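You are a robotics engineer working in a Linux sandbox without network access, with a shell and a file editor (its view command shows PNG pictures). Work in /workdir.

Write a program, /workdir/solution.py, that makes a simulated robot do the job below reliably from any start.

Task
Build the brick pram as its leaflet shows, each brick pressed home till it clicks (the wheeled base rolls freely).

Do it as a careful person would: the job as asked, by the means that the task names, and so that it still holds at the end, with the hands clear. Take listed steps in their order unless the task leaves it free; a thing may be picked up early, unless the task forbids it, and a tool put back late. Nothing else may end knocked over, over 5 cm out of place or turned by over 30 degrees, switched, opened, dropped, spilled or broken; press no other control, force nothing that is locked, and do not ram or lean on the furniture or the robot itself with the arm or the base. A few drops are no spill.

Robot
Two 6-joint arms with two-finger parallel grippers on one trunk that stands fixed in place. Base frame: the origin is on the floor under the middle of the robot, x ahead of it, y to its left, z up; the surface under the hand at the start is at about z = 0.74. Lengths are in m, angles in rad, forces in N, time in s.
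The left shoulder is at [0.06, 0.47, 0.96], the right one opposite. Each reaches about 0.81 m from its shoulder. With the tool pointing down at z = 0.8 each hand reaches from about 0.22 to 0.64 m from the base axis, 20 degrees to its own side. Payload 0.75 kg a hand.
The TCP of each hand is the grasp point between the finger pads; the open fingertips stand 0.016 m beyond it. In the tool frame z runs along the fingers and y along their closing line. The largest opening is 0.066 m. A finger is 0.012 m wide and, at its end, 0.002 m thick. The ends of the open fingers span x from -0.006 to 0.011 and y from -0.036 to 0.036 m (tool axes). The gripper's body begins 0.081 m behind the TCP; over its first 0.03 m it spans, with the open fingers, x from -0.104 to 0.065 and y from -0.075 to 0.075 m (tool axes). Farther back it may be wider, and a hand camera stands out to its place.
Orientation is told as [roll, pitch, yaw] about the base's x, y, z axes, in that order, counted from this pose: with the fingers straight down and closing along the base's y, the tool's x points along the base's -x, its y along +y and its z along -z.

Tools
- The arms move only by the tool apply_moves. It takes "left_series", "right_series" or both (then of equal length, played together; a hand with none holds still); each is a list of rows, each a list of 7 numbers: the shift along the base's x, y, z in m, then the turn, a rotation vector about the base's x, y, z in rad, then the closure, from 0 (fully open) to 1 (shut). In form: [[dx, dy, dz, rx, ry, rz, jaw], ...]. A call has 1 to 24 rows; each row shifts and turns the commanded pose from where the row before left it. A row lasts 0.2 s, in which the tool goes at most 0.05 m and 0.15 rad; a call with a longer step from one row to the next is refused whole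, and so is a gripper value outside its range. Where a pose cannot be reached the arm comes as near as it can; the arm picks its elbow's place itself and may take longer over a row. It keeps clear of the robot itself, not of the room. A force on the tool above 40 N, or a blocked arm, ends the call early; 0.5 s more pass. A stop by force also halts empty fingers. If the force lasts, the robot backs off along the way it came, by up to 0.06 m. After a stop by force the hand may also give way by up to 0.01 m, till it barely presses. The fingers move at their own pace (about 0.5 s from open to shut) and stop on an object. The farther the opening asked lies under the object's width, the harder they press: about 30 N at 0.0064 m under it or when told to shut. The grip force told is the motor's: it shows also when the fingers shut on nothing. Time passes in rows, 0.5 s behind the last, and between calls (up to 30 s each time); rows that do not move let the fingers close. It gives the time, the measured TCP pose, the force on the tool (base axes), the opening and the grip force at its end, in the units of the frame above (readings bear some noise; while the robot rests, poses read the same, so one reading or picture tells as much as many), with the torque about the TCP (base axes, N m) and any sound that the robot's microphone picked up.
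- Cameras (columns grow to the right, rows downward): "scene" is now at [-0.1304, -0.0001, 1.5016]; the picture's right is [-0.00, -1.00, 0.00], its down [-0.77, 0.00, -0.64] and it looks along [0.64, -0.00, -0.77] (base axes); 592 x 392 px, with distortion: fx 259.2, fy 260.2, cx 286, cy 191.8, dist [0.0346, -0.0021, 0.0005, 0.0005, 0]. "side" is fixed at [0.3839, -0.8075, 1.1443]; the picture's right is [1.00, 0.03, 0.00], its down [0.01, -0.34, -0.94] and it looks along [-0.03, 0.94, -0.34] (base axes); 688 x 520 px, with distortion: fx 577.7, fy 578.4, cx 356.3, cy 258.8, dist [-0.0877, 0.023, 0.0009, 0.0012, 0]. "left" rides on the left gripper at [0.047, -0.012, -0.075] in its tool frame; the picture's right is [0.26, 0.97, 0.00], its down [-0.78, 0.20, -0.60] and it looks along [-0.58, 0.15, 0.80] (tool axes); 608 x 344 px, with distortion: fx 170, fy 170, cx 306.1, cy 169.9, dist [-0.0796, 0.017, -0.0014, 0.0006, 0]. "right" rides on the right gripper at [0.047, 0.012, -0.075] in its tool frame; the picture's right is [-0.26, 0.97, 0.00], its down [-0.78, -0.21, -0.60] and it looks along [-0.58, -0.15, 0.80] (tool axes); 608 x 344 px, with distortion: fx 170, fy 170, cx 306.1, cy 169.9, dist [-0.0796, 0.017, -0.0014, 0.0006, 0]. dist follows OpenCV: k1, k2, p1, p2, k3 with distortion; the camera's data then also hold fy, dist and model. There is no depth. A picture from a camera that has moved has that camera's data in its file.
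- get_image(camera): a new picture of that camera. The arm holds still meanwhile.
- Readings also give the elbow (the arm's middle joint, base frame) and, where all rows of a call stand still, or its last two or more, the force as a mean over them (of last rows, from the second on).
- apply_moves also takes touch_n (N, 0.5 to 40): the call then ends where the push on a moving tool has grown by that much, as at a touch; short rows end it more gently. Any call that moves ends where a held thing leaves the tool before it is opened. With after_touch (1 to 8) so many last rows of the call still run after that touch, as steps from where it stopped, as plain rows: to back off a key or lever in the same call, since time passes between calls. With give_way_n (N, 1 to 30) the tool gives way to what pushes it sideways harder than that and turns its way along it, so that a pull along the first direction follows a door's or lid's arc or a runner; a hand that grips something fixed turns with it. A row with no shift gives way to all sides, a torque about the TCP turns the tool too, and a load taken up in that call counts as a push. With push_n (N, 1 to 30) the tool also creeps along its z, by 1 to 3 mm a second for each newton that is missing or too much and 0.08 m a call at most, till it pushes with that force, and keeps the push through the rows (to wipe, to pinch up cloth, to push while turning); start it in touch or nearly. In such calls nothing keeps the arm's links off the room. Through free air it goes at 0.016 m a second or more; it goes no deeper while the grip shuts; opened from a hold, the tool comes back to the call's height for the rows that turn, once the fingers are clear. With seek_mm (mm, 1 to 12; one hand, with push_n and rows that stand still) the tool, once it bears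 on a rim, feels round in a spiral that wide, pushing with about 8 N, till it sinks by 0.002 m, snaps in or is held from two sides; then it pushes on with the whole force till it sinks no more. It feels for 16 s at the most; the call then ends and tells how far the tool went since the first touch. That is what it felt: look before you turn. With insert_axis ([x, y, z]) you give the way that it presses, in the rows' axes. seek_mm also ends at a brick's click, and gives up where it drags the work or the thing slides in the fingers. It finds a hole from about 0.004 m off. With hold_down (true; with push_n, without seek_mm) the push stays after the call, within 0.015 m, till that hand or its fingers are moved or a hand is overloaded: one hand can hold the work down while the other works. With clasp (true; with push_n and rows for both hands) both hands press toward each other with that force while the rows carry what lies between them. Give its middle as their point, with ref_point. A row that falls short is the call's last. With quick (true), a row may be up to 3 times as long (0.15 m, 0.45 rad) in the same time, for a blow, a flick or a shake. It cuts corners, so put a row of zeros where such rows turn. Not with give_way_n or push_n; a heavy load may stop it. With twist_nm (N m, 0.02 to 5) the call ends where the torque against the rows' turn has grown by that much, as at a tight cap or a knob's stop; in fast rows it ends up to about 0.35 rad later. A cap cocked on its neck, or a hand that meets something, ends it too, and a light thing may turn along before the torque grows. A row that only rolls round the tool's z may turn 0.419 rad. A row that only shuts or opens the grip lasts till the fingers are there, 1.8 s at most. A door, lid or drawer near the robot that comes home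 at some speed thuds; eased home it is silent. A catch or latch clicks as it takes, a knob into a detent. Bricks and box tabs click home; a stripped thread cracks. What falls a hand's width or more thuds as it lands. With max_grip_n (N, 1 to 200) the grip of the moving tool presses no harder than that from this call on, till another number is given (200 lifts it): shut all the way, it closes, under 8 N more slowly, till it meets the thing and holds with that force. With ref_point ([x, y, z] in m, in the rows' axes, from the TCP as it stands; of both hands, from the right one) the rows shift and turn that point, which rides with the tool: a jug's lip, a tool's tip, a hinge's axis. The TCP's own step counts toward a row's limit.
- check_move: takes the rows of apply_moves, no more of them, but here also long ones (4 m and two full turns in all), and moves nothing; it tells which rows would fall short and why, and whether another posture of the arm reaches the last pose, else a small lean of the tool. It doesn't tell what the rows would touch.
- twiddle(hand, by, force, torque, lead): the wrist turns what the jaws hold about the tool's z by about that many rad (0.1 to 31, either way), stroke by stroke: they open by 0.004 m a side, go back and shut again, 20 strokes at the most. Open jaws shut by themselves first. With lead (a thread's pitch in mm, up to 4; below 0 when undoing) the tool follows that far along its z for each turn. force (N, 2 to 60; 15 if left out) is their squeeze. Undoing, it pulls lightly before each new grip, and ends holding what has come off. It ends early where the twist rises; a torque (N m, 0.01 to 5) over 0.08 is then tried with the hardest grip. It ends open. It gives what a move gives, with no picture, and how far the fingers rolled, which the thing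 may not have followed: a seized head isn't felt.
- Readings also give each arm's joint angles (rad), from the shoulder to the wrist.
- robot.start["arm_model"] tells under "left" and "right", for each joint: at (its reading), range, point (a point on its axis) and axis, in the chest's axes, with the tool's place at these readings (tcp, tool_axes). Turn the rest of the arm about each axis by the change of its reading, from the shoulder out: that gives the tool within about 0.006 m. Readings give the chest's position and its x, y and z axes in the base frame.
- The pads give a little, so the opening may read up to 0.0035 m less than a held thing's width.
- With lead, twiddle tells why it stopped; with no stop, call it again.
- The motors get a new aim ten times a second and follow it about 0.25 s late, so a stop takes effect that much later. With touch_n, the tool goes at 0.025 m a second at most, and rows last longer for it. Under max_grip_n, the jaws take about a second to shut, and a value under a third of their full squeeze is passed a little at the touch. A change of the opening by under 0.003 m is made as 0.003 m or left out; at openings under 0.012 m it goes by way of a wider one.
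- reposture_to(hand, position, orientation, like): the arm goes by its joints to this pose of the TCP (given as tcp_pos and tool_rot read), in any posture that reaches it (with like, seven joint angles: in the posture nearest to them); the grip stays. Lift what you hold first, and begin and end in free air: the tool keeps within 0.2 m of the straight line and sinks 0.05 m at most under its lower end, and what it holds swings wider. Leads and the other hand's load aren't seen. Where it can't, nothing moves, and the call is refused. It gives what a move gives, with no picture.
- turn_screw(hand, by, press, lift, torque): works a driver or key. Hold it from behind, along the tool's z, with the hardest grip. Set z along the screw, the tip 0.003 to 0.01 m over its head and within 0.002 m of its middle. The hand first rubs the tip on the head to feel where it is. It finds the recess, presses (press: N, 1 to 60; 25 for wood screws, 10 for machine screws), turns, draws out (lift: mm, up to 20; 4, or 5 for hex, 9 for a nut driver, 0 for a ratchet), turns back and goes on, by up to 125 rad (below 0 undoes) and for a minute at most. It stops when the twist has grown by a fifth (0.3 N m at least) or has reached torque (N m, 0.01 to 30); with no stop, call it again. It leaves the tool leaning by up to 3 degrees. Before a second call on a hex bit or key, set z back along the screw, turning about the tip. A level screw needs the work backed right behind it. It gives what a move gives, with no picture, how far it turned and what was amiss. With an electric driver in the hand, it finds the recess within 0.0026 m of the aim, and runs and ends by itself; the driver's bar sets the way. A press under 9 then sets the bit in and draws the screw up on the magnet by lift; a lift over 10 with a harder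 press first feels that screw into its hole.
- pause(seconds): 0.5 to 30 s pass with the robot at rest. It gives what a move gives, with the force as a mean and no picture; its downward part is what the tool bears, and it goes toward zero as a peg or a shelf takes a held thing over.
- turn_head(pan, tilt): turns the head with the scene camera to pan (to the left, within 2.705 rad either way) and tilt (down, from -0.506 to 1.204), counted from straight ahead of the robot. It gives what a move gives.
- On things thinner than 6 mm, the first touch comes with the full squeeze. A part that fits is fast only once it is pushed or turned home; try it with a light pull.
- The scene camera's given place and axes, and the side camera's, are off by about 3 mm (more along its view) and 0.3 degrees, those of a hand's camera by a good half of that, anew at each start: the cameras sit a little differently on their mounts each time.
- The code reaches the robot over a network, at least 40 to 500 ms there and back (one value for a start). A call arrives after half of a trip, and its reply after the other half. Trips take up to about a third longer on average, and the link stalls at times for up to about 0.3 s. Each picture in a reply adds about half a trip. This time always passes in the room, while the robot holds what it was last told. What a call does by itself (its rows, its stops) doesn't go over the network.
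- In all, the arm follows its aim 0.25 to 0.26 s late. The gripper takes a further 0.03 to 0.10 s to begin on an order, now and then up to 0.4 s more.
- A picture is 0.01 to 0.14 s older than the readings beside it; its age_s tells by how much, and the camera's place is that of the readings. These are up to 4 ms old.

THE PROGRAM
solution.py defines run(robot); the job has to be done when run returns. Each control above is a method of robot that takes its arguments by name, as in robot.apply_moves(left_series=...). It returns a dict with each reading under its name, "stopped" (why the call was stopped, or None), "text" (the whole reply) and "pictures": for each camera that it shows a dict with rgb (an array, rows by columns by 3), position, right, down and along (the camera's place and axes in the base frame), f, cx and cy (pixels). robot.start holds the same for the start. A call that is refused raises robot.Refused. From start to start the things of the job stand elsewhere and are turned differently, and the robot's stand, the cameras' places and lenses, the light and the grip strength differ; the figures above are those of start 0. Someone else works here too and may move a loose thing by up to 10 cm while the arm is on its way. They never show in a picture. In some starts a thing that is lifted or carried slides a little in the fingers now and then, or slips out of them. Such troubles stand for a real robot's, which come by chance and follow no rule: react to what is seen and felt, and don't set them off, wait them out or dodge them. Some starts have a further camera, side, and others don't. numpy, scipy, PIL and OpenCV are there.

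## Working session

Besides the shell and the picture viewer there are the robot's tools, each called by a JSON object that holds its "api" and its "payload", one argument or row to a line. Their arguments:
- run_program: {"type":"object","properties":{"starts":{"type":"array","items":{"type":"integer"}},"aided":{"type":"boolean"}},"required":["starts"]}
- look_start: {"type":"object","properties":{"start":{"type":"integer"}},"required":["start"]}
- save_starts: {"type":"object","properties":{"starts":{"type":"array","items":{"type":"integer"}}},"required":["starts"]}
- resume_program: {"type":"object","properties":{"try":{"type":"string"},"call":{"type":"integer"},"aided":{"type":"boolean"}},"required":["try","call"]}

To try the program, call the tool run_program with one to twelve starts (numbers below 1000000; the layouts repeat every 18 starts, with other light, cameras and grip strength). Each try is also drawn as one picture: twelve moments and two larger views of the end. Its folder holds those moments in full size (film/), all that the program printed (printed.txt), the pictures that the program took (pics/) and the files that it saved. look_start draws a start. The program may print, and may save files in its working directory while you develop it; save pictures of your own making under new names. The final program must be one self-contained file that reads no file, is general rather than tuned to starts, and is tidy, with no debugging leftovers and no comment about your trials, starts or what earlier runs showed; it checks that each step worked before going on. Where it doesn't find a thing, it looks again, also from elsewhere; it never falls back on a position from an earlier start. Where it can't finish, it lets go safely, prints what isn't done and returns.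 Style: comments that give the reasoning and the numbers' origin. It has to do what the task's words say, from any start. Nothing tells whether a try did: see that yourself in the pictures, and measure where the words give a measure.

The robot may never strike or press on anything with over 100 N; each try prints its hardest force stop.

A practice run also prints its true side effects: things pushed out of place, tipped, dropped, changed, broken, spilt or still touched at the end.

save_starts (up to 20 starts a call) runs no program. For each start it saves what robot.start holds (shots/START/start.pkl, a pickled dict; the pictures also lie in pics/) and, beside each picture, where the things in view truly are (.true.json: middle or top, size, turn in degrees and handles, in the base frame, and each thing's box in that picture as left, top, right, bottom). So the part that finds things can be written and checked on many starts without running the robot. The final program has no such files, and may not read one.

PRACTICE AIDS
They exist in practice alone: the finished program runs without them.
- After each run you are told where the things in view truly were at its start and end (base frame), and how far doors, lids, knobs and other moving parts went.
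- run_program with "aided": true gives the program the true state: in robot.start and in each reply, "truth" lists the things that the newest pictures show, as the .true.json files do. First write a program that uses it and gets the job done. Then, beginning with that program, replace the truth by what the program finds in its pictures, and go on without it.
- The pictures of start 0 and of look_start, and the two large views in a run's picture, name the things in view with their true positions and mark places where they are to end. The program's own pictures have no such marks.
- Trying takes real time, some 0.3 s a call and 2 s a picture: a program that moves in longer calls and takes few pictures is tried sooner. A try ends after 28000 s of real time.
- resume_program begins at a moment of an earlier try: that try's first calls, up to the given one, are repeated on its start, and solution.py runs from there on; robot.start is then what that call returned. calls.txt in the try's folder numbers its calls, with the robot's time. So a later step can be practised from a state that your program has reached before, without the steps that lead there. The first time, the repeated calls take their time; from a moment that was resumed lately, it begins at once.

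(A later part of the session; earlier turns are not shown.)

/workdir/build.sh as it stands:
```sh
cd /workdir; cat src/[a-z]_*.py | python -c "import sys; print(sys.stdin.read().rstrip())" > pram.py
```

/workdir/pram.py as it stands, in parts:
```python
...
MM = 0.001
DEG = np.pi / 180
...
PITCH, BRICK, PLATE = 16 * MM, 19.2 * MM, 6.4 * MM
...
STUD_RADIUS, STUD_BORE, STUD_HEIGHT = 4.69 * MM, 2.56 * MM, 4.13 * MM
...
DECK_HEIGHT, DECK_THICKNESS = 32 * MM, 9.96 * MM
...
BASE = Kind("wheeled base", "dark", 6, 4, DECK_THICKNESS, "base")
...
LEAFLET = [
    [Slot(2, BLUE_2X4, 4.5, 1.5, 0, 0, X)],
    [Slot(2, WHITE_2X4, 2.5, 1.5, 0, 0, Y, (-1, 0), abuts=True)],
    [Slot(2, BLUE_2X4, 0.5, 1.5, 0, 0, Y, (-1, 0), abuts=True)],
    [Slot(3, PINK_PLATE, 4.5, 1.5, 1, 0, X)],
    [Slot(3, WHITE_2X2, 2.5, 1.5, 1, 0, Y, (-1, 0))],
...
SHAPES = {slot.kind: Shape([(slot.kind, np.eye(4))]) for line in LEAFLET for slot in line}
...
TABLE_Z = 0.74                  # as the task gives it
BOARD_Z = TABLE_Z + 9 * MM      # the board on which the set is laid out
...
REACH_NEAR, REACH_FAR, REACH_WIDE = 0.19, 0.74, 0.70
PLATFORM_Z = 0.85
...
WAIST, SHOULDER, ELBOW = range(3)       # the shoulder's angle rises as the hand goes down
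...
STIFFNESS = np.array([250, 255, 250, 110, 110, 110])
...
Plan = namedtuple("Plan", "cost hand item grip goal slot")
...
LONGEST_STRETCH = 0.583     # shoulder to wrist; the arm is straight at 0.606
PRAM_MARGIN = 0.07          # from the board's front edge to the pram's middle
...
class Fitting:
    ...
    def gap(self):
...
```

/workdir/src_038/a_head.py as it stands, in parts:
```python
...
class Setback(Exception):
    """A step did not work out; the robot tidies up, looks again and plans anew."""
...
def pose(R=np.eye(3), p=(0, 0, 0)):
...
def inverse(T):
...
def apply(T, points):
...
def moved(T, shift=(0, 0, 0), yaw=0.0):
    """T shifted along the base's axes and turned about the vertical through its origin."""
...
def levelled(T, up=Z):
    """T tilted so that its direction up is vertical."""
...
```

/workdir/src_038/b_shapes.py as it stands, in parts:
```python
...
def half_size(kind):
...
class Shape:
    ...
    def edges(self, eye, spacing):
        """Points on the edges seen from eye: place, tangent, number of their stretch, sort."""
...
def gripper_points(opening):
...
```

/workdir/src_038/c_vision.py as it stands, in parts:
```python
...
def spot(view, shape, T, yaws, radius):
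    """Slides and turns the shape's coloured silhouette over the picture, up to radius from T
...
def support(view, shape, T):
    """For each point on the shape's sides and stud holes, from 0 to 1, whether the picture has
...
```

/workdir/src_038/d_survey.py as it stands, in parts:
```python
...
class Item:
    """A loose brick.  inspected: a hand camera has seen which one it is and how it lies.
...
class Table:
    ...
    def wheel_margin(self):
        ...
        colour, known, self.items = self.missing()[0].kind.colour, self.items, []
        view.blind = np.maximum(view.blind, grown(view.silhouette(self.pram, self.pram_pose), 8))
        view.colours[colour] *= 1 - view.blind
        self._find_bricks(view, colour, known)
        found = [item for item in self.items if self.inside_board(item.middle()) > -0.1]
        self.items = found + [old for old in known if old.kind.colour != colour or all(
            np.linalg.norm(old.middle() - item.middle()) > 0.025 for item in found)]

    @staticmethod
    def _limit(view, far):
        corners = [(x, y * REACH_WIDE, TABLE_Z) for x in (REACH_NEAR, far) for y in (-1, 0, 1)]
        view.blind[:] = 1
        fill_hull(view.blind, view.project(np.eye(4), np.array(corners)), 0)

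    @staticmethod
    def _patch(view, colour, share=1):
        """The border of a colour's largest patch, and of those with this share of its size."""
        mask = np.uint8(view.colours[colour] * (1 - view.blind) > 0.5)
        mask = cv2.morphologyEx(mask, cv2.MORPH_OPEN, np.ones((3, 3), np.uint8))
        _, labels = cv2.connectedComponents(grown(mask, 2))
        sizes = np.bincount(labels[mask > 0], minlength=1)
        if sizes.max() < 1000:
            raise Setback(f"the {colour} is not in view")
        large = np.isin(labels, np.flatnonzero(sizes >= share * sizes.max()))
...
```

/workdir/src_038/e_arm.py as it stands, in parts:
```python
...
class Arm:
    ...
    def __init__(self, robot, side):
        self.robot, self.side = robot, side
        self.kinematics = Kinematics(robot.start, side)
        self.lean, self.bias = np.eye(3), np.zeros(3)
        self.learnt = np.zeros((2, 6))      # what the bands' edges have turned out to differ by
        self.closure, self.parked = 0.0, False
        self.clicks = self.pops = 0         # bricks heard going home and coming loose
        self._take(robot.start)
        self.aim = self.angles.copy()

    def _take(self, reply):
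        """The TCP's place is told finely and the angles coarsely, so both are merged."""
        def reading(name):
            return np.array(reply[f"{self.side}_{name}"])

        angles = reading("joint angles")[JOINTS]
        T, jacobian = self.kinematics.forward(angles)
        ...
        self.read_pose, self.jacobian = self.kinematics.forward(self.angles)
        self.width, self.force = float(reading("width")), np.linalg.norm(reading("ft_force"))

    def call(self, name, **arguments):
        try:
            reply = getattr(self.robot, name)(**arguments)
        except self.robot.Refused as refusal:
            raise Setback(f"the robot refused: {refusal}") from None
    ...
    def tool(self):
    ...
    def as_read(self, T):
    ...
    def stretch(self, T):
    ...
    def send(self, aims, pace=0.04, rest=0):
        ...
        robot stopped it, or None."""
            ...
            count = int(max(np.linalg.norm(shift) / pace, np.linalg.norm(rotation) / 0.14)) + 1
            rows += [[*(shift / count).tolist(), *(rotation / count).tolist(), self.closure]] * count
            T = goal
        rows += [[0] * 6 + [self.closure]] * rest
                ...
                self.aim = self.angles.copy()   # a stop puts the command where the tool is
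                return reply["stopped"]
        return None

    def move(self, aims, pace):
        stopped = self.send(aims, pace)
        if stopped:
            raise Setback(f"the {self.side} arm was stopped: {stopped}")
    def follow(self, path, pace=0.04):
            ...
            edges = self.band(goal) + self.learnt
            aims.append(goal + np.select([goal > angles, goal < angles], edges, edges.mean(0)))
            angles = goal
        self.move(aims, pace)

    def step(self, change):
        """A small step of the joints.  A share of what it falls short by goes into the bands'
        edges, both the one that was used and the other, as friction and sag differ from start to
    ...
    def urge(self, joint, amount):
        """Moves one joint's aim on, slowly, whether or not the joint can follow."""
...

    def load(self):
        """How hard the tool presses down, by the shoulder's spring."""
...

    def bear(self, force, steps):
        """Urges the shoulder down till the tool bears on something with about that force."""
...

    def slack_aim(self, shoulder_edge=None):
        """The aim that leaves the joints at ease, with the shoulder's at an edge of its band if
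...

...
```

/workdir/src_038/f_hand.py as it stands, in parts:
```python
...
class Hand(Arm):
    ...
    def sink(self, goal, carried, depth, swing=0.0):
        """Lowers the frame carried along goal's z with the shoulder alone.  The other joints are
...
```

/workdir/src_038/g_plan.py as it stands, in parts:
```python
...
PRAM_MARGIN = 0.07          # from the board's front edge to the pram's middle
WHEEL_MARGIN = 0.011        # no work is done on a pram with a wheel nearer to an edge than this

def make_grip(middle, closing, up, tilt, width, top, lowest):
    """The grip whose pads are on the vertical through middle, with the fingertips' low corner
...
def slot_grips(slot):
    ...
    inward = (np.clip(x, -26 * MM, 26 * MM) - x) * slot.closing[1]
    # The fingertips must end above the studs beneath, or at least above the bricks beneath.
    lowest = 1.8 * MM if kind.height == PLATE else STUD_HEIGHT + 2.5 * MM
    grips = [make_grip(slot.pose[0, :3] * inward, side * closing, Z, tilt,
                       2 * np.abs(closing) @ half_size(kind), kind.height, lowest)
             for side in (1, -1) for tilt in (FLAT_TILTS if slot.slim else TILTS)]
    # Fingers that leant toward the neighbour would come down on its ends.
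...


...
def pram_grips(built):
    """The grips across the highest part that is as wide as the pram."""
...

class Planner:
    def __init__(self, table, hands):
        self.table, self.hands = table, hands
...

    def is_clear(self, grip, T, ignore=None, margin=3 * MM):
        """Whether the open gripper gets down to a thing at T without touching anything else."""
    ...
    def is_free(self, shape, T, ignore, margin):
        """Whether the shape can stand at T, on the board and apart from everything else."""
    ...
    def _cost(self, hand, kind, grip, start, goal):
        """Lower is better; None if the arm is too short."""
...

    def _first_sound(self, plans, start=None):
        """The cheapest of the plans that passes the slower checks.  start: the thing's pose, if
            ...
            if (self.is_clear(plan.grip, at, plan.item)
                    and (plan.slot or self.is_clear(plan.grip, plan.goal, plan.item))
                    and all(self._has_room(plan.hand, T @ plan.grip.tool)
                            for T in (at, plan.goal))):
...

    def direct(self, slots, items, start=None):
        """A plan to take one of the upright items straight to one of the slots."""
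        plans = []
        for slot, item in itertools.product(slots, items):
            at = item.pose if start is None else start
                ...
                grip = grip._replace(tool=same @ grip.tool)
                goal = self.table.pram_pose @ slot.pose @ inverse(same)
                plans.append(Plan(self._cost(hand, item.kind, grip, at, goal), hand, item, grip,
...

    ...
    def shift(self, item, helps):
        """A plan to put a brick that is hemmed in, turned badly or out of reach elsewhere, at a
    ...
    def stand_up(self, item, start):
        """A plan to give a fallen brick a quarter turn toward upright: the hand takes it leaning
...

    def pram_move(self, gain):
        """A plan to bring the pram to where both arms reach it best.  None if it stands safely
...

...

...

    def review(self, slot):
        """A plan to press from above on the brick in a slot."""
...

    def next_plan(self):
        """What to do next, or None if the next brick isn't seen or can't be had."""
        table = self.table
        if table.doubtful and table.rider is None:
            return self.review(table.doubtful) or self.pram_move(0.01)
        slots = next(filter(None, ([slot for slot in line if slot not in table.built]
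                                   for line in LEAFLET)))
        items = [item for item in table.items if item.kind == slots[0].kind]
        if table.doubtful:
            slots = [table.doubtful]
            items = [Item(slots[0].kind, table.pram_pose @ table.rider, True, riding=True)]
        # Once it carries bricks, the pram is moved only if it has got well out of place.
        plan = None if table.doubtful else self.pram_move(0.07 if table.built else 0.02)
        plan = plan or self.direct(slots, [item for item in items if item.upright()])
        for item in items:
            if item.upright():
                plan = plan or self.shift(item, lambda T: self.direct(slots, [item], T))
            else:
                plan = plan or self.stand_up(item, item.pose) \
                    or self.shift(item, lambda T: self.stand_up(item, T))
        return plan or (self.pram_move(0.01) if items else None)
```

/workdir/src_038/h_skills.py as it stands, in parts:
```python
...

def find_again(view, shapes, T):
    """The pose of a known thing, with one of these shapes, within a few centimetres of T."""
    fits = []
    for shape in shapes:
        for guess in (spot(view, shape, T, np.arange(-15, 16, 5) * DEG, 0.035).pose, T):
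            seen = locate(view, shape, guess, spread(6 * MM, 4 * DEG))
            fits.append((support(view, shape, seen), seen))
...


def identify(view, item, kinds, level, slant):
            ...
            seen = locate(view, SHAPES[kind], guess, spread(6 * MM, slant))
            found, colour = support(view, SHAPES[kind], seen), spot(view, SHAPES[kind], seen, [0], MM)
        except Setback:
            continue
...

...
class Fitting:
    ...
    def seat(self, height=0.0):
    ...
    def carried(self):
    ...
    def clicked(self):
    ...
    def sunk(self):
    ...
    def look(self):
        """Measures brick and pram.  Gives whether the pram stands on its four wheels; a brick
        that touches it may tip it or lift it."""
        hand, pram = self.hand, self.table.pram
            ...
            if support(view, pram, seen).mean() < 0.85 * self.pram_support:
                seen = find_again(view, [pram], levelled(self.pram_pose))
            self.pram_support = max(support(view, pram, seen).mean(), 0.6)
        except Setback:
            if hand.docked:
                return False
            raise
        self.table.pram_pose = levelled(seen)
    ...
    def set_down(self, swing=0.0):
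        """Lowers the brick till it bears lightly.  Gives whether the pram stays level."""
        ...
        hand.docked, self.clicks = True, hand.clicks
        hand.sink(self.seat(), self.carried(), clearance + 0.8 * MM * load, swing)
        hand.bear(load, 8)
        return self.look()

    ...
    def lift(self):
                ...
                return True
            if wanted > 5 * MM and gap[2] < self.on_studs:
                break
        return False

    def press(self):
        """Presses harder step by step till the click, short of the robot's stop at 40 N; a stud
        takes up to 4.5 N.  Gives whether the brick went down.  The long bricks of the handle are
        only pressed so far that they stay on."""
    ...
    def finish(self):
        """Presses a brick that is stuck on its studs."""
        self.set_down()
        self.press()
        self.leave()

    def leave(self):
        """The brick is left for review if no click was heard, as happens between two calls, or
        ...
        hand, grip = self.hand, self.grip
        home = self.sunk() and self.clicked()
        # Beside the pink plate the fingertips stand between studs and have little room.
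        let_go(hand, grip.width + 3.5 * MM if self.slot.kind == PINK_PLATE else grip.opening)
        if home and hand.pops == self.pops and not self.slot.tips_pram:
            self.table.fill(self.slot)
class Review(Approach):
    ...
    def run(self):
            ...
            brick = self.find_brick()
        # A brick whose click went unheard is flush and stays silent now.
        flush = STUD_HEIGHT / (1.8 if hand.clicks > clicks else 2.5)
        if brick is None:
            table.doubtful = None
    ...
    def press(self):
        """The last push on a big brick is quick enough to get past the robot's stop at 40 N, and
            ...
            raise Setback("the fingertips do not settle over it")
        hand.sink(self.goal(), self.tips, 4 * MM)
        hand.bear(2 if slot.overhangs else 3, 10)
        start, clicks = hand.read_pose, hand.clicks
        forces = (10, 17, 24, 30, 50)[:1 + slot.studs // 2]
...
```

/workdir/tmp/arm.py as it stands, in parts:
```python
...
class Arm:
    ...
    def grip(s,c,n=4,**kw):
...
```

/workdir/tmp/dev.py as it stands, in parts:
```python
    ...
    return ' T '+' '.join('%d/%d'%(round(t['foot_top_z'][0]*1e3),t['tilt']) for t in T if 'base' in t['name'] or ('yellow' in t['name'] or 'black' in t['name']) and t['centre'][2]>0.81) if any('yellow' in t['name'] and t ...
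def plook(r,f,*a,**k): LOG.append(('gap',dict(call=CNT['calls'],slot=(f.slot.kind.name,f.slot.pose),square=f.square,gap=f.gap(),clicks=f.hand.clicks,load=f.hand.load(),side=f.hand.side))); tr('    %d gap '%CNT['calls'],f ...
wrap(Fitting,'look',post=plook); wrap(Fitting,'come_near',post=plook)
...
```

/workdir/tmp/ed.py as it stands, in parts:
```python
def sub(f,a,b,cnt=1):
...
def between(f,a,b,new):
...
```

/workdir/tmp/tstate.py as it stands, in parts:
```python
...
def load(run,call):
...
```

{"api": "run_program", "payload": {
  "starts": [22,20],
  "aided": true
}}

```text
start 22: the program ran to its end; ended at 252 s after 183 calls; force stops 0; side effects: none; picture: runs/040_start22/film.png
truly, at the start (base frame, m): dark grey wheeled base middle [0.46, -0.03, 0.767], turned 0.0 degrees; blue two-by-four brick middle [0.353, -0.444, 0.752], turned -163.0 degrees; white two-by-four brick middle [0.377, 0.192, 0.761], turned 91.0 degrees; blue two-by-four brick middle [0.441, 0.162, 0.761], turned 93.0 degrees; white two-by-two brick middle [0.443, 0.31, 0.761], turned 94.0 degrees; pink two-by-two building plate middle [0.446, 0.243, 0.754], turned 86.0 degrees; blue one-by-four brick middle [0.315, -0.355, 0.761], turned -155.0 degrees; blue one-by-four brick middle [0.319, -0.202, 0.761], turned 91.0 degrees; red two-by-four brick middle [0.446, -0.198, 0.761], turned 91.0 degrees; red two-by-four brick middle [0.38, 0.291, 0.761], turned 91.0 degrees; red two-by-four sloped brick middle [0.378, -0.201, 0.761], turned 2.0 degrees; yellow round brick middle [0.323, 0.32, 0.761], turned -91.0 degrees; yellow round brick middle [0.417, -0.26, 0.761], turned -176.0 degrees; yellow one-by-four brick middle [0.319, 0.142, 0.761], turned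 90.0 degrees; black one-by-four building plate middle [0.321, 0.244, 0.754], turned -92.0 degrees; toy wheel middle [0.427, -0.07, 0.763], turned to 0.0 degrees (shut 0.0, open 360.0)
truly, at the end (base frame, m): dark grey wheeled base middle [0.46, -0.03, 0.767], turned 0.0 degrees; blue two-by-four brick middle [0.353, -0.444, 0.752], turned -163.0 degrees; white two-by-four brick middle [0.377, 0.192, 0.761], turned 91.0 degrees; blue two-by-four brick middle [0.441, 0.162, 0.761], turned 93.0 degrees; white two-by-two brick middle [0.444, 0.31, 0.761], turned 94.0 degrees; pink two-by-two building plate middle [0.447, 0.243, 0.754], turned 86.0 degrees; blue one-by-four brick middle [0.315, -0.355, 0.761], turned -155.0 degrees; blue one-by-four brick middle [0.319, -0.202, 0.761], turned 91.0 degrees; red two-by-four brick middle [0.446, -0.198, 0.761], turned 91.0 degrees; red two-by-four brick middle [0.38, 0.291, 0.761], turned 91.0 degrees; red two-by-four sloped brick middle [0.378, -0.201, 0.761], turned 2.0 degrees; yellow round brick middle [0.323, 0.32, 0.761], turned -91.0 degrees; yellow round brick middle [0.417, -0.26, 0.761], turned -176.0 degrees; yellow one-by-four brick middle [0.319, 0.143, 0.761], turned 90.0 degrees; black one-by-four building plate middle [0.322, 0.244, 0.754], turned -92.0 degrees
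truly, parts that move: toy wheel turns from 0 (shut) to 360 (open) degrees: 0 at the start, 0 to 0 on the way, 0 at the end

start 20: the program ran to its end; ended at 267 s after 195 calls; force stops 0; side effects: none; picture: runs/040_start20/film.png
truly, at the start (base frame, m): dark grey wheeled base middle [0.51, 0.02, 0.767], turned 0.0 degrees; blue two-by-four brick middle [0.447, -0.36, 0.761], turned -143.0 degrees; white two-by-four brick middle [0.427, 0.242, 0.761], turned 91.0 degrees; blue two-by-four brick middle [0.491, 0.213, 0.761], turned 93.0 degrees; white two-by-two brick middle [0.493, 0.361, 0.761], turned 94.0 degrees; pink two-by-two building plate middle [0.496, 0.293, 0.754], turned 86.0 degrees; blue one-by-four brick middle [0.365, -0.273, 0.761], turned -79.0 degrees; blue one-by-four brick middle [0.369, -0.152, 0.761], turned 91.0 degrees; red two-by-four brick middle [0.496, -0.147, 0.761], turned 91.0 degrees; red two-by-four brick middle [0.429, 0.341, 0.761], turned 91.0 degrees; red two-by-four sloped brick middle [0.428, -0.151, 0.761], turned 2.0 degrees; yellow round brick middle [0.373, 0.37, 0.761], turned -91.0 degrees; yellow round brick middle [0.383, -0.349, 0.761], turned 43.0 degrees; yellow one-by-four brick middle [0.369, 0.193, 0.761], turned 90.0 degrees; black one-by-four building plate middle [0.371, 0.294, 0.754], turned -92.0 degrees; toy wheel middle [0.477, -0.02, 0.763], turned to 0.0 degrees (shut 0.0, open 360.0)
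truly, at the end (base frame, m): dark grey wheeled base middle [0.51, 0.021, 0.767], turned 0.0 degrees; blue two-by-four brick middle [0.448, -0.364, 0.76], turned -145.0 degrees; white two-by-four brick middle [0.427, 0.242, 0.761], turned 91.0 degrees; blue two-by-four brick middle [0.492, 0.213, 0.761], turned 93.0 degrees; white two-by-two brick middle [0.494, 0.361, 0.761], turned 94.0 degrees; pink two-by-two building plate middle [0.497, 0.294, 0.754], turned 86.0 degrees; blue one-by-four brick middle [0.366, -0.273, 0.761], turned -79.0 degrees; blue one-by-four brick middle [0.369, -0.151, 0.761], turned 91.0 degrees; red two-by-four brick middle [0.497, -0.147, 0.761], turned 91.0 degrees; red two-by-four brick middle [0.43, 0.341, 0.761], turned 91.0 degrees; red two-by-four sloped brick middle [0.429, -0.151, 0.761], turned 2.0 degrees; yellow round brick middle [0.373, 0.37, 0.761], turned -91.0 degrees; yellow round brick middle [0.384, -0.349, 0.761], turned 43.0 degrees; yellow one-by-four brick middle [0.369, 0.193, 0.761], turned 90.0 degrees; black one-by-four building plate middle [0.372, 0.294, 0.754], turned -92.0 degrees
truly, parts that move: toy wheel turns from 0 (shut) to 360 (open) degrees: 0 at the start, 0 to 0 on the way, 0 at the end
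```

```bash
cd /workdir && python3 - <<'EOF'
import pickle,numpy as np
np.set_printoptions(precision=1,suppress=True,linewidth=220,formatter={'float':lambda x:'%5.1f'%x})
for s in (22,20):
  for side,rep,r in pickle.load(open(f'runs/040_start{s}/probe.pkl','rb'))[::1][:8 if s==22 else 2]:
    print(s,side,rep,'z   ',r[:,0]); print('          load',r[:,1]); print('          tau ',r[:,2])
EOF
```

```text
22 left 0 z    [  6.2   4.6   2.4   2.0   1.0   0.5   0.5   0.5   0.5   0.4   0.4   0.4   0.4]
          load [  1.6   1.2   0.7   1.2   1.3   2.1   2.9   3.8   3.7   4.5   5.8   6.8   7.7]
          tau  [ -1.2  -1.5  -0.7  -1.4  -0.8  -1.7  -6.1  -3.9  -6.0 -12.0 -13.5  -8.0  -9.7]
22 left 1 z    [  3.6   1.9   1.6   0.5   0.4   0.4   0.4   0.4   0.4   0.3   0.3]
          load [  1.0   1.4   2.1   1.3   2.1   2.9   3.8   4.9   5.7   6.5   7.3]
          tau  [ -2.2  -0.1  -0.8  -0.6  -4.1  -5.4  -6.4  -7.7  -6.3  -9.7 -10.7]
22 left 2 z    [  6.3   5.9   5.6   5.2   1.3   1.2   0.4   0.4   0.3   0.3   0.3   0.4   0.3   0.3   0.3]
          load [ -0.7  -0.0   0.9   1.6  -0.3   0.4   0.5   1.5   2.3   3.2   3.0   3.8   4.7   5.5   7.4]
          tau  [ -1.1  -1.4  -0.7  -2.3  -0.2  -0.9  -2.0  -6.5  -8.0  -8.1  -5.7  -6.3 -10.9 -11.3 -13.3]
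22 left 3 z    [  2.2   0.5   0.5   0.5   0.4   0.4   0.4   0.4   0.3   0.3   0.3]
          load [  0.5   1.2   1.2   1.9   2.5   3.0   3.7   4.6   5.6   6.9   8.2]
          tau  [ -0.9  -6.0  -3.8  -2.8  -4.8  -4.7  -7.5 -10.3 -14.7 -13.3 -12.4]
22 right 0 z    [  4.1   3.7   3.3   1.4   0.1   0.1   0.1   0.1   0.1   0.1  -0.0  -0.0  -0.0  -0.1]
          load [ -1.3  -0.3   0.5  -0.3  -0.6   0.3   1.3   2.1   3.0   4.1   4.6   5.6   6.4   7.3]
          tau  [ -0.9  -1.7  -1.2  -1.0  -2.4  -4.2  -6.1  -4.7  -7.5 -10.2  -6.8  -7.3 -11.6 -13.3]
22 right 1 z    [  4.9   4.5   4.3   4.1   2.2   1.1   0.8   0.3   0.1  -0.0  -0.0  -0.0  -0.0  -0.0  -0.0  -0.1]
          load [ -3.4  -3.0  -2.3  -1.7  -2.5  -2.6  -2.0  -1.7  -1.0  -0.6   0.3   1.3   2.3   3.0   4.0   5.2]
          tau  [  0.9   0.3  -0.6   0.0   0.2   0.1  -0.9  -0.8  -0.8  -2.6  -7.8  -9.4  -7.9  -7.7  -9.9 -15.5]
22 right 2 z    [  3.3   2.6   1.1   1.0  -0.0   0.1  -0.0  -0.0  -0.0  -0.0  -0.1  -0.1  -0.1  -0.1]
          load [ -1.6  -1.3  -2.0  -1.1  -1.0  -0.2   0.6   1.4   2.4   3.4   4.3   5.2   6.2   7.2]
          tau  [ -0.3  -0.1  -0.7  -2.1  -2.9  -2.8  -3.4  -5.3  -6.0  -9.5 -10.6 -11.8 -10.2 -11.4]
22 right 3 z    [  3.1   0.6   0.4  -0.1  -0.0  -0.1   0.1   0.1   0.1   0.1  -0.0  -0.0   0.1   0.1  -0.0  -0.0]
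          load [ -2.2  -3.6  -2.7  -2.1  -2.4  -1.5  -0.6   0.5   1.4   2.4   3.3   4.4   5.2   5.6   6.5   7.4]
          tau  [ -0.6  -0.7  -1.9  -2.9  -0.7  -6.0  -7.8  -7.2  -8.7 -12.1 -13.4 -12.7  -9.8 -10.6 -13.6 -13.4]
20 left 0 z    [  6.5   3.0   1.7   1.6   0.1  -0.3  -0.3  -0.3  -0.2  -0.3  -0.3  -0.3  -0.3  -0.3  -0.3]
          load [  1.8   0.0  -0.4   0.3  -0.2   0.3   1.2   2.1   2.8   3.7   4.5   5.1   6.0   6.9   7.2]
          tau  [ -1.1  -0.4   0.1  -1.3  -0.1  -1.6  -2.1  -3.9  -4.0  -5.9  -5.4  -5.4  -6.2  -8.8  -8.2]
20 left 1 z    [  6.1   4.3   3.8   2.0   0.2   0.1  -0.1   0.0  -0.1  -0.0  -0.1  -0.1  -0.1  -0.1  -0.2  -0.1]
          load [ -0.7  -1.5  -0.9  -1.2  -2.1  -1.3  -0.6  -1.2  -0.3   0.7   1.2   2.0   3.2   4.2   4.9   4.2]
          tau  [ -2.3  -1.2  -1.7  -0.3   0.1  -0.7  -3.0  -3.7  -7.2  -3.2  -4.1  -8.7 -10.0 -11.0 -12.4 -11.0]
```

```bash
cd /workdir && cat src/c_vision.py; cat tmp/ed.py
```

```text
# ---------------------------------------------------------------------------------------------
# Pictures: colours give a thing's place to some millimetres, edges to a tenth of one.
# ---------------------------------------------------------------------------------------------

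def sample(image, pixels):
    flat = pixels.reshape(-1, pixels.shape[-2], 2).astype(np.float32)
    values = cv2.remap(image, flat[..., 0], flat[..., 1], cv2.INTER_LINEAR,
                       borderMode=cv2.BORDER_REPLICATE)
    return values.reshape(*pixels.shape[:-1], -1)


def fill_hull(canvas, pixels, value):
    hull = cv2.convexHull(np.rint(np.clip(pixels, -2000, 2000) * 16).astype(np.int32))
    cv2.fillConvexPoly(canvas, hull, value, shift=4)


def grown(mask, pixels):
    disc = cv2.getStructuringElement(cv2.MORPH_ELLIPSE, (2 * pixels + 1, 2 * pixels + 1))
    return cv2.dilate(mask, disc)


class View:
    """A picture with its camera.  blind is 1 on the pixels that are to be left out; screens are
    the things (shape, pose, margin) that may stand before what is looked for."""

    def __init__(self, picture):
        self.image = np.asarray(picture["rgb"], np.float32)
        self.size = np.array(self.image.shape[1::-1])
        u, _, v = np.linalg.svd(np.array([picture[k] for k in ("right", "down", "along")]).T)
        self.pose = pose(u @ v, picture["position"])
        self.focal = np.array([picture["f"], picture.get("fy", picture["f"])])
        self.centre = np.array([picture["cx"], picture["cy"]])
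        self.distortion = np.array(picture.get("dist", [0] * 5), float)
        self.blind = np.zeros(self.image.shape[:2], np.float32)
        self.smooth = cv2.GaussianBlur(self.image, (0, 0), 0.6)
        self.gradient = [cv2.Sobel(self.smooth, cv2.CV_32F, i, 1 - i) / 8 for i in (1, 0)]
        self.colours, self.screens = {}, []

    def project(self, T, points):
        """The pixels of points that are given in the frame T."""
        seen = apply(inverse(self.pose) @ T, points)
        x, y = np.moveaxis(seen[..., :2] / np.maximum(seen[..., 2:], MM), -1, 0)
        k1, k2, p1, p2, k3 = self.distortion
        r = np.minimum(x * x + y * y, 6.0)      # the lens model holds only inside the picture
        gain = 1 + r * (k1 + r * (k2 + r * k3))
        return np.stack([x * gain + 2 * p1 * x * y + p2 * (r + 2 * x * x),
                         y * gain + 2 * p2 * x * y + p1 * (r + 2 * y * y)], -1) \
            * self.focal + self.centre

    def on_level(self, pixel, z):
        """The point at the height z that a pixel shows."""
        matrix = pose(np.diag([*self.focal, 1]))[:3, :3]
        matrix[:2, 2] = self.centre
        ray = cv2.undistortPoints(np.array([[pixel]], float), matrix, self.distortion)[0, 0]
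        ray = self.pose[:3, :3] @ np.r_[ray, 1]
        return self.pose[:3, 3] + ray * (z - self.pose[2, 3]) / min(ray[2], -0.05)

    def silhouette(self, shape, T):
        mask = np.zeros_like(self.blind)
        for _, corners in shape.patches:
            fill_hull(mask, self.project(T, corners), 1)
        return mask

    def board_colour(self):
        """The colour of the birch board, or None if too little of it is in view."""
        red, green, blue = np.moveaxis(self.smooth + 1, 2, 0)
        birch = ((red > 1.06 * green) & (red < 1.42 * green) & (blue > 0.56 * green)
                 & (blue < 0.86 * green) & (green > 80) & (self.blind == 0))
        if birch.sum() < 1500:
            return None
        pixels = self.smooth[birch]
        unclipped = pixels[pixels[:, 0] <= max(245, np.percentile(pixels[:, 0], 10))]
        return np.median(unclipped / unclipped[:, 1:2], axis=0) * np.median(pixels[:, 1])

    def sort_colours(self, board):
        """Tells for each pixel, from 0 to 1, how much it is of each colour.  Ratios to the
        board's colour cancel light and colour cast.  On that scale grey lies at red -0.16, blue
        0.27, and each limit lies where a blurred border is half brick and half board."""
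        logs = np.log((self.smooth + 10) / (board + 10)).astype(np.float32)
        red, blue, light = logs[..., 0] - logs[..., 1], logs[..., 2] - logs[..., 1], logs.mean(2)
        from_grey, green = np.hypot(red + 0.16, blue - 0.27), -red - blue
        self.colours = {
            "blue": ramp(blue, 0.33, 0.5) * ramp(red, 0.05, -0.08),
            "red": ramp(red, 0.17, 0.43) * ramp(blue, 0.45, 0.35) * ramp(blue, -0.3, -0.15),
            "pink": ramp(red, 0.04, 0.14) * ramp(red, 0.6, 0.45) * ramp(blue, 0.16, 0.3)
            * ramp(light, -0.6, -0.35),
            "yellow": ramp(blue, -0.15, -0.35) * ramp(red, 0.5, 0.35),
            "white": ramp(from_grey, 0.19, 0.11) * ramp(green, 0, -0.06) * ramp(light, -0.5, -0.25),
            "dark": ramp(-light - from_grey, 0.1, 0.35) * ramp(from_grey, 0.55, 0.42)
            * ramp(green, 0.12, 0.06),
            "board": ramp(np.hypot(red, blue), 0.2, 0.14) * ramp(light, -0.6, -0.4),
            "table": ramp(green, 0.04, 0.08) * ramp(red, -0.12, -0.18) * ramp(light, -0.8, -0.6),
        }


Sighting = namedtuple("Sighting", "pose score fill")


def spot(view, shape, T, yaws, radius):
    """Slides and turns the shape's coloured silhouette over the picture, up to radius from T
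    and at T's height.  score: the pixels that fit less those that don't, and less the same colour
    all round it, so that a wide area of that colour scores 0; fill: the score per pixel."""
    middle = apply(T, shape.corners().mean(0))
    pixel = view.project(np.eye(4), middle)
    scale = view.focal[0] / np.linalg.norm(middle - view.pose[:3, 3])
    slide, margin = int(np.ceil(radius * scale)), int(np.ceil(4 * MM * scale))
    half = int(min(np.abs(view.project(T, shape.corners()) - pixel).max() * 1.4, 200)) + margin + 3
    size, corner = 2 * half + 1, np.rint(pixel).astype(int) - half
    window = np.float32([[1, 0, slide - corner[0]], [0, 1, slide - corner[1]]])
    names = list(dict.fromkeys(colour for colour, _ in shape.patches))
    *layers, seen = [cv2.warpAffine(layer * (1 - view.blind), window, (size + 2 * slide,) * 2)
                     for layer in [view.colours[name] for name in names] + [1]]
    best = None
    for yaw in yaws:
        turned = pose(p=middle) @ pose(turn(Z * yaw)) @ pose(p=-middle) @ T
        eye = apply(inverse(turned), view.pose[:3, 3])
        canvas = np.zeros((3 * size, 3 * size), np.uint8)       # drawn finer, for soft borders
        for colour, corners in sorted(shape.patches,
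                                      key=lambda patch: -np.linalg.norm(patch[1].mean(0) - eye)):
            fill_hull(canvas, 3 * (view.project(turned, corners) - corner) + 1,
                      1 + names.index(colour))
        masks = [cv2.resize(np.float32(canvas == 1 + i), (size, size),
                            interpolation=cv2.INTER_AREA) for i in range(len(names))]
        whole = sum(masks)
        ring = grown(whole, margin + 1) - grown(whole, 1)
        masks[0] = masks[0] - 0.5 * ring * masks[0].sum() / max(ring.sum(), 1)
        scores = sum(cv2.matchTemplate(layer, kernel, cv2.TM_CCORR) for layer, kernel
                     in zip(layers + [seen], [2 * mask for mask in masks] + [-whole]))
        _, score, _, (u, v) = cv2.minMaxLoc(scores)
        if best is None or score > best.score:
            area = max((seen[v:v + size, u:u + size] * whole).sum(), 0.2 * whole.sum(), 1)
            shift = view.on_level(pixel + (u - slide, v - slide), middle[2]) \
                - view.on_level(pixel, middle[2])
            best = Sighting(moved(turned, shift), score, score / area)
    return best


class Outline:
    """The visible edges of a shape at the pose T, two pixels apart, and how they move with T."""

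    def __init__(self, view, shape, T):
        eye = apply(inverse(T), view.pose[:3, 3])
        points, tangents, stretches, sorts = shape.edges(
            eye, 2 * np.linalg.norm(eye) / view.focal[0])
        pixels = view.project(T, points)
        free = ((pixels > 3) & (pixels < view.size - 4)).all(1) \
            & (sample(view.blind, pixels)[:, 0] < 0.1)
        for screen, at, margin in view.screens:
            free &= ~screen.hides(apply(inverse(at), view.pose[:3, 3]),
                                  apply(inverse(at) @ T, points), margin)
        along = view.project(T, points + 0.1 * MM * tangents) - pixels
        along /= np.linalg.norm(along, axis=1)[:, None] + 1e-12
        # The two edges of a face that is seen nearly edge-on would both cling to one step in the
        # picture and hold the pose there, so both are left out.
        lines = np.flatnonzero(sorts == LINE)
        i, j = lines[KDTree(pixels[lines]).query_pairs(2.8, output_type="ndarray")].T
        crowded = (np.abs((along[i] * along[j]).sum(1)) > 0.9) \
            & (np.linalg.norm(np.cross(points[i] - points[j], tangents[i]), axis=1) > 2 * MM)
        free[i[crowded]] = free[j[crowded]] = False
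        if free.sum() < 20:
            raise Setback("too little of it is in view")
        points, self.pixels, self.sorts = points[free], pixels[free], sorts[free]
        self.stretches = np.unique(stretches[free], return_inverse=True)[1]
        self.tangents = along[free]
        self.normals = self.tangents[:, ::-1] * (-1, 1)
        self.motion = np.stack([view.project(nudged(T, 1e-5 * change), points) - self.pixels
                                for change in np.eye(6)], 2) / 1e-5
        self.motion_across = np.einsum("ni,nik->nk", self.normals, self.motion)
        members = np.float32(self.stretches == np.arange(self.stretches.max() + 1)[:, None])
        self.counts = members.sum(1)
        self.mean = members / self.counts[:, None]      # averages over each stretch
        self.stretch_sorts = np.rint(self.mean @ self.sorts)

    def contrast(self, view, chosen, shifts):
        """The step in colour across the chosen stretches, at each of the shifts of their
        points.  The mean over a stretch keeps faint edges and loses the grain."""
        points = chosen[self.stretches]
        at = self.pixels[points, None] + (shifts if shifts.ndim == 2 else shifts[points])
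        steps = sum(sample(view.gradient[i], at) * self.normals[points, i, None, None]
                    for i in (0, 1))
        means = self.mean[chosen][:, points] @ steps.reshape(len(steps), -1)
        return np.linalg.norm(means.reshape(len(means), -1, 3), axis=2)


def search(view, shape, T, guess, sigma, reach=14):
    """The pose, up to reach pixels from T, at which the edges have most contrast.  Random poses
    are scored on tables of contrast that are blurred less and less, and the best are varied."""
    outline = Outline(view, shape, T)
    sides = np.isin(outline.stretch_sorts, (LINE, CURVE))
    holes = outline.stretch_sorts == STUD_HOLE
    if not sides.any():
        raise Setback("none of its sides is in view")
    steps = np.arange(-reach, reach + 0.1, 0.5)
    contrast = outline.contrast(view, sides, steps[:, None] * outline.normals[:, None])
    contrast = np.maximum(0, contrast - 0.8 * gaussian_filter1d(contrast, 4, mode="nearest"))
    side_table = contrast / (contrast + 2.5) * outline.counts[sides, None]
    side_motion = outline.mean[sides] @ outline.motion_across
    if holes.any():
        grid = np.stack(np.meshgrid(steps[::2], steps[::2]), -1)
        contrast = outline.contrast(view, holes, grid.reshape(-1, 2))
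        hole_table = (contrast / (contrast + 10) * outline.counts[holes, None]).reshape(
            -1, *grid.shape[:2])
        hole_motion = np.einsum("gn,nik->gik", outline.mean[holes], outline.motion)
    expected = offset(T, guess)
    stiffness = (side_motion.T * outline.counts[sides]) @ side_motion / outline.counts[sides].sum()
    random = np.random.default_rng(0)
    changes = expected + random.normal(size=(6000, 6)) * sigma
    for blur, keep in ((2, 150), (1.6, 100), (1.3, 60), (1, 40), (0.8, 20), (0.6, 10), (0.4, 3)):
        table = gaussian_filter1d(side_table, 2 * blur)
        i = np.clip(np.rint((changes @ side_motion.T + reach) * 2), 0, 4 * reach).astype(int)
        scores = table[np.arange(len(table)), i].sum(1)
        scores -= (((changes - expected) / sigma) ** 2).sum(1)
        if holes.any():
            table = gaussian_filter1d(gaussian_filter1d(hole_table, blur, 1), blur, 2)
            i = np.rint(np.einsum("dk,gik->dgi", changes, hole_motion) + reach)
            i = np.clip(i, 0, 2 * reach).astype(int)
            scores += table[np.arange(len(table)), i[..., 1], i[..., 0]].sum(1)
        best = changes[np.argsort(-scores)[:keep]]
        scatter = np.linalg.cholesky(np.linalg.inv(stiffness / (0.45 * blur) ** 2
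                                                   + np.diag(4 / sigma ** 2)))
        changes = np.vstack([best, best[random.integers(keep, size=2000)]
                             + random.normal(size=(2000, 6)) @ scatter.T])
    return nudged(T, best[0])


def refine(view, shape, T, guess, sigma):
    """Pulls the edges onto the nearest steps in colour, to a fraction of a pixel.  Bright areas
    spread a little into dark ones; that bleed is fitted too, or it would falsify the distance."""
    prior, bleed = np.diag(1 / np.r_[sigma, 1] ** 2), 0.0
    for reach in (2.5, 1.5, 1.5):
        outline = Outline(view, shape, T)
        steps = np.arange(-reach - 1.5, reach + 1.6, 0.5)
        across = outline.pixels[:, None] + steps[:, None] * outline.normals[:, None]
        profile = sum(sample(view.image, across + i * outline.tangents[:, None])
                      for i in (-1, 0, 1)) / 3
        rise = (profile[:, 3:] + profile[:, 2:-1] - profile[:, 1:-2] - profile[:, :-3]) / 2
        slope, sign = np.linalg.norm(rise, axis=2), np.tanh(rise[:, 1:-1].sum(2) / 20)
        before, here, after = slope[:, :-2], slope[:, 1:-1], slope[:, 2:]
        peaks = (steps[1:-4] + steps[4:-1]) / 2 \
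            + 0.25 * (before - after) / np.minimum(before - 2 * here + after, -1e-6)
        strength = ((here >= before) & (here > after)) * here ** 2 / (here ** 2 + 12 ** 2)
        trust = np.array([0.4, 1, 1, 0.3])[outline.sorts]
        change = np.zeros(6)
        for width in reach * np.array([0.6, 0.45, 0.33, 0.33]):
            miss = (peaks - bleed * sign - (outline.motion_across @ change)[:, None]) / width
            weights = strength * np.exp(-0.5 * np.minimum(miss ** 2, 50))
            total = weights.sum(1) + 1e-9
            motion = np.c_[outline.motion_across, (weights * sign).sum(1) / total]
            weighted = motion.T * np.minimum(total, 1) * trust / max(1, 2 * width) ** 2
            *change, bleed = np.linalg.solve(
                weighted @ motion + prior,
                weighted @ ((weights * peaks).sum(1) / total) + prior @ np.r_[offset(T, guess), 0])
        T = nudged(T, change)
    return T


def support(view, shape, T):
    """For each point on the shape's sides and stud holes, from 0 to 1, whether the picture has
    an edge there.  On a true edge the contrast is about three times that beside it."""
    outline = Outline(view, shape, T)
    steps = np.arange(-3, 3.1, 0.5)
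    contrast = outline.contrast(view, outline.counts > 0, steps[:, None] * outline.normals[:, None])
    on = contrast[:, np.abs(steps) < 0.6].max(1)
    beside = contrast[:, np.abs(steps) > 1.4].mean(1)
    clear = np.array([2.1, 2.1, 2.6, 1.7])[outline.stretch_sorts.astype(int)]
    found = ramp(on / (beside + 1) / clear, 0.55, 1)
    return found[outline.stretches[outline.sorts != STUD_RIM]]


def locate(view, shape, guess, sigma):
    T = search(view, shape, guess, guess, sigma)
    if sigma[0] > 2.5 * MM:     # after a long step the edges' motion has to be reckoned anew
        T = search(view, shape, T, guess, sigma)
    return refine(view, shape, T, guess, sigma)


def sub(f,a,b,cnt=1):
    f=f if '/' in f else [x for x in __import__('glob').glob('/workdir/src/%s_*'%f)][0]
    s=open(f).read(); assert a in s,(f,a[:60]); open(f,'w').write(s.replace(a,b,cnt))
def between(f,a,b,new):
    f=f if '/' in f else [x for x in __import__('glob').glob('/workdir/src/%s_*'%f)][0]
    s=open(f).read(); i=s.index(a); j=s.index(b,i+1) if b else len(s); open(f,'w').write(s[:i]+new+s[j:])
```

```bash
cd /workdir && cat > tmp/e1.py <<'EOF'
import sys; sys.path.insert(0,'tmp')
from ed import *
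# ---- arm
sub('e','''        self.clicks = self.pops = 0         # bricks heard going home and coming loose
''','''        self.clicks = self.pops = 0         # bricks heard going home and coming loose
        self.idle = [1.0]                   # the shoulder's effort in its last free descents
''')
sub('e','''        self.width, self.force = float(reading("width")), np.linalg.norm(reading("ft_force"))
''','''        self.width, self.force = float(reading("width")), np.linalg.norm(reading("ft_force"))
        # The shoulder motor's torque, as a force at the tool.  It is free of the other joints'
        # friction, which spoils the force that is told.
        self.effort = np.r_[reading("ft_force"), reading("moment")] @ self.jacobian[:, SHOULDER] \\
            / self.jacobian[2, SHOULDER]
''')
sub('e','''            rows += [[*(shift / count).tolist(), *(rotation / count).tolist(), self.closure]] * count
''','''            rows += [[*(np.r_[shift, rotation] / count).tolist(), self.closure]] * count
''')
sub('e','''                return reply["stopped"]
        return None
''','''                return reply["stopped"]
            if "out of reach" in reply["text"]:
                self.aim = self.slack_aim()     # the command was cut short, somewhere near here
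                raise Setback(f"the {self.side} arm could not follow")
        return None
''')
sub('e','''            aims.append(goal + np.select([goal > angles, goal < angles], edges, edges.mean(0)))
            angles = goal
        self.move(aims, pace)
''','''            aims.append(goal + np.select([goal > angles, goal < angles], edges, edges.mean(0)))
            angles, descent = goal, (goal - angles)[SHOULDER]
        self.move(aims, pace)
        if descent > 0.008:
            self.idle = self.idle[-2:] + [self.effort]
''')
between('e','    def load(self):','    def slack_aim','''    def bear(self, load):
        """Urges the shoulder down till its motor feels a touch, 2.5 N being three times its
        noise, and then on to that load.  A load is reckoned from the shoulder's spring; light
        ones truly press about twice as hard.  The touch also shows where the band's edge is."""
        per_load = -self.jacobian[2, SHOULDER] / STIFFNESS[SHOULDER]
        for _ in range(14):
            height = self.read_pose[2, 3]
            self.urge(SHOULDER, 0.002)
            felt = self.effort - np.median(self.idle)
            if felt > 2.5 and height - self.read_pose[2, 3] < 0.4 * MM:
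                borne = felt / 3
                self.learnt[0, SHOULDER] += (self.aim - self.angles - self.edges()[0])[SHOULDER] \\
                    - borne * per_load
                if load > borne + 0.3:
                    self.urge(SHOULDER, (load - borne) * per_load)
                return

''')
# ---- skills
sub('h','''def find_again(view, shapes, T):
    """The pose of a known thing, with one of these shapes, within a few centimetres of T."""
    fits = []
    for shape in shapes:
        for guess in (spot(view, shape, T, np.arange(-15, 16, 5) * DEG, 0.035).pose, T):
''','''def find_again(view, shapes, T, radii=(0.035,)):
    """The pose of a known thing, with one of these shapes, within a few centimetres of T."""
    fits, yaws = [], np.arange(-15, 16, 5) * DEG
    for shape in shapes:
        for guess in [spot(view, shape, T, yaws, radius).pose for radius in radii] + [T]:
''')
sub('h','''            found, colour = support(view, SHAPES[kind], seen), spot(view, SHAPES[kind], seen, [0], MM)
''','''            found = support(view, SHAPES[kind], seen)
            colour = spot(view, SHAPES[kind], seen, [0], MM)
''')
sub('h','''        """Measures brick and pram.  Gives whether the pram stands on its four wheels; a brick
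        that touches it may tip it or lift it."""''','''        """Measures brick and pram.  Gives whether the pram stands on its four wheels, as a brick
        that touches it may tip it or lift it, or None if it is not found then."""''')
sub('h','''seen = find_again(view, [pram], levelled(self.pram_pose))''','''seen = find_again(view, [pram], self.table.pram_pose, (0.03, 0.07))''')
sub('h','''            if hand.docked:
                return False
            raise''','''            if hand.docked:
                return None
            raise''')
sub('h','''        hand.sink(self.seat(), self.carried(), clearance + 0.8 * MM * load, swing)
        hand.bear(load, 8)
''','''        hand.sink(self.seat(), self.carried(), clearance - 0.8 * MM, swing)
        hand.bear(load)
''')
sub('h','''            if wanted > 5 * MM and gap[2] < self.on_studs:
                break
        return False
''','''            if wanted > 5 * MM and gap[2] < self.on_studs:
                break
        if level is None:       # a pram that hung on the brick would have stayed in view
            hand.docked = False
            raise Setback("the pram has rolled away")
        return False
''')
sub('h','''        self.set_down()
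        self.press()
        self.leave()
''','''        self.set_down()
        if np.linalg.norm(self.gap()[:2]) < 2.5 * MM:
            self.press()
        self.leave()
''')
sub('h','''        home = self.sunk() and self.clicked()
''','''        sunk = self.sunk()
''')
sub('h','''        if home and hand.pops == self.pops and not self.slot.tips_pram:''','''        if sunk and self.clicked() and hand.pops == self.pops and not self.slot.tips_pram:''')
sub('h','''        # A brick whose click went unheard is flush and stays silent now.
        flush = STUD_HEIGHT / (1.8 if hand.clicks > clicks else 2.5)
''','''        # A brick whose click went unheard is flush and stays silent now.  A round one is seen up
        # to 1.6 mm too high, but cannot have stopped half way.
        flush = STUD_HEIGHT / (1.8 if hand.clicks > clicks or self.slot.studs == 1 else 2.5)
''')
sub('h','''        hand.sink(self.goal(), self.tips, 4 * MM)
        hand.bear(2 if slot.overhangs else 3, 10)
''','''        hand.sink(self.goal(), self.tips, 3 * MM)
        hand.bear(2 if slot.overhangs else 3)
''')
# ---- planner
sub('g','''    # The fingertips must end above the studs beneath, or at least above the bricks beneath.
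    lowest = 1.8 * MM if kind.height == PLATE else STUD_HEIGHT + 2.5 * MM
    grips = [make_grip(slot.pose[0, :3] * inward, side * closing, Z, tilt,
                       2 * np.abs(closing) @ half_size(kind), kind.height, lowest)
''','''    # A pad that stood out beyond a thin brick's side would catch on the neighbour there.
    middle = np.array([inward, 2.5 * MM * slot.berth[1], 0]) @ slot.pose[:3, :3]
    # The fingertips must end above the studs beneath, or at least above the bricks beneath.
    lowest = 1.8 * MM if kind.height == PLATE else STUD_HEIGHT + 2.5 * MM
    grips = [make_grip(middle, side * closing, Z, tilt, 2 * np.abs(closing) @ half_size(kind),
                       kind.height, lowest)
''')
sub('g','''class Planner:
''','''def meets_platform(points):
    return ((points[:, 0] < REACH_NEAR) & (points[:, 2] < PLATFORM_Z)).any()


class Planner:
''')
sub('g','''        if points[:, 2].min() < TABLE_Z or \\
                ((points[:, 0] < REACH_NEAR) & (points[:, 2] < PLATFORM_Z)).any():
''','''        if points[:, 2].min() < TABLE_Z or meets_platform(points - X * 0.01):
''')
sub('g','''    def _first_sound(self, plans, start=None):''','''    @staticmethod
    def _can_press(plan):
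        """A hard push is commanded 3 cm deep, and the robot cuts short a command that would meet
        its platform.  The pram may roll 15 mm toward that meanwhile."""
        T = plan.hand.as_read(moved(plan.goal @ plan.grip.tool, (-0.015, 0, -0.03)))
        return not meets_platform(apply(T, gripper_points(plan.grip.opening)))

    def _first_sound(self, plans, start=None):''')
sub('g','''                    and (plan.slot or self.is_clear(plan.grip, plan.goal, plan.item))
''','''                    and (self._can_press(plan) if plan.slot
                         else self.is_clear(plan.grip, plan.goal, plan.item))
''')
sub('g','''    def direct(self, slots, items, start=None):
        """A plan to take one of the upright items straight to one of the slots."""
        plans = []
''','''    def direct(self, slots, items, start=None, pram_pose=None):
        """A plan to take one of the upright items straight to one of the slots.  start and
        pram_pose stand in for the poses that the item and the pram have now."""
        plans, pram_pose = [], self.table.pram_pose if pram_pose is None else pram_pose
''')
sub('g','''goal = self.table.pram_pose @ slot.pose @ inverse(same)''','''goal = pram_pose @ slot.pose @ inverse(same)''')
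between('g','    def pram_move(self, gain):','    def review(self','''    def pram_move(self, gain, helps=None):
        """A plan to bring the pram to where both arms reach it best, or else to the best pose
        that helps.  None if it stands safely and would not come nearer by gain."""
        table = self.table

        def farthest(T):
            return max(np.linalg.norm((T[:3, 3] - hand.kinematics.points[SHOULDER])[:2])
                       for hand in self.hands)

        front = max(table.board[:, 0].min() + PRAM_MARGIN, PRAM_NEAREST)
        goals = sorted((pose(p=(front + x, y, BOARD_Z + DECK_HEIGHT))
                        for x in np.arange(0, 0.16, 0.015) for y in np.arange(-0.15, 0.16, 0.015)),
                       key=farthest)
        T = table.pram_pose
        safe = table.wheel_margin() > 2 * WHEEL_MARGIN and T[0, 0] > np.cos(20 * DEG)
        for goal in goals:
            if safe and farthest(T) < farthest(goal) + gain:
                return None
            if self.is_free(table.pram, goal, table.pram, 0.03) and (not helps or helps(goal)):
                plan = self._first_sound(
                    [Plan(self._cost(hand, BASE, grip, T, goal), hand, table.pram, grip, goal, None)
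                     for hand in self.hands for grip in pram_grips(table.built)], T)
                if plan:
                    return plan
        return None

''')
between('g','    def next_plan(self):',None,'''    def next_plan(self):
        """What to do next, or None if the next brick isn't seen or can't be had."""
        table = self.table
        if table.doubtful and table.rider is None:
            return self.review(table.doubtful) or self.pram_move(0.01) or self.pram_move(-0.03)
        slots = next(filter(None, ([slot for slot in line if slot not in table.built]
                                   for line in LEAFLET)))
        items = [item for item in table.items if item.kind == slots[0].kind]
        if table.doubtful:
            slots = [table.doubtful]
            items = [Item(slots[0].kind, table.pram_pose @ table.rider, True, riding=True)]
        upright = [item for item in items if item.upright()]

        def within_easy_reach(pram_pose):
            plan = self.direct(slots, upright, pram_pose=pram_pose)
            return plan and plan.hand.stretch(plan.goal @ plan.grip.tool) < LONGEST_STRETCH - 0.02

        # Once it carries bricks, the pram is moved only if it has got well out of place or if
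        # that brings a slot within reach.
        plan = None if table.doubtful else self.pram_move(0.07 if table.built else 0.02)
        plan = plan or self.direct(slots, upright)
        if upright and not table.doubtful:
            plan = plan or self.pram_move(0.02, within_easy_reach)
        for item in items:
            if item.upright():
                plan = plan or self.shift(item, lambda T: self.direct(slots, [item], T))
            else:
                plan = plan or self.stand_up(item, item.pose) \\
                    or self.shift(item, lambda T: self.stand_up(item, T))
        if items:
            plan = plan or self.pram_move(-0.05, within_easy_reach) or self.pram_move(0.01)
        return plan

''')
sub('g','''WHEEL_MARGIN =''','''PRAM_NEAREST = 0.375        # then a hand that leans back from its hood clears the robot's platform
WHEEL_MARGIN =''')
EOF
python3 tmp/e1.py && sed -i 's/hand.load()/0/; s/f\.hand\.load()/f.hand.effort/g' tmp/dev.py && grep -n "load" tmp/dev.py | cut -c1-80; grep -n "load()" src/*.py; sh build.sh
```

```text
65:def plook(r,f,*a,**k): LOG.append(('gap',dict(call=CNT['calls'],slot=(f.slot.
105:        S=pickle.load(open(resume,'rb')); CNT['calls']=int(resume.split('_')
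```

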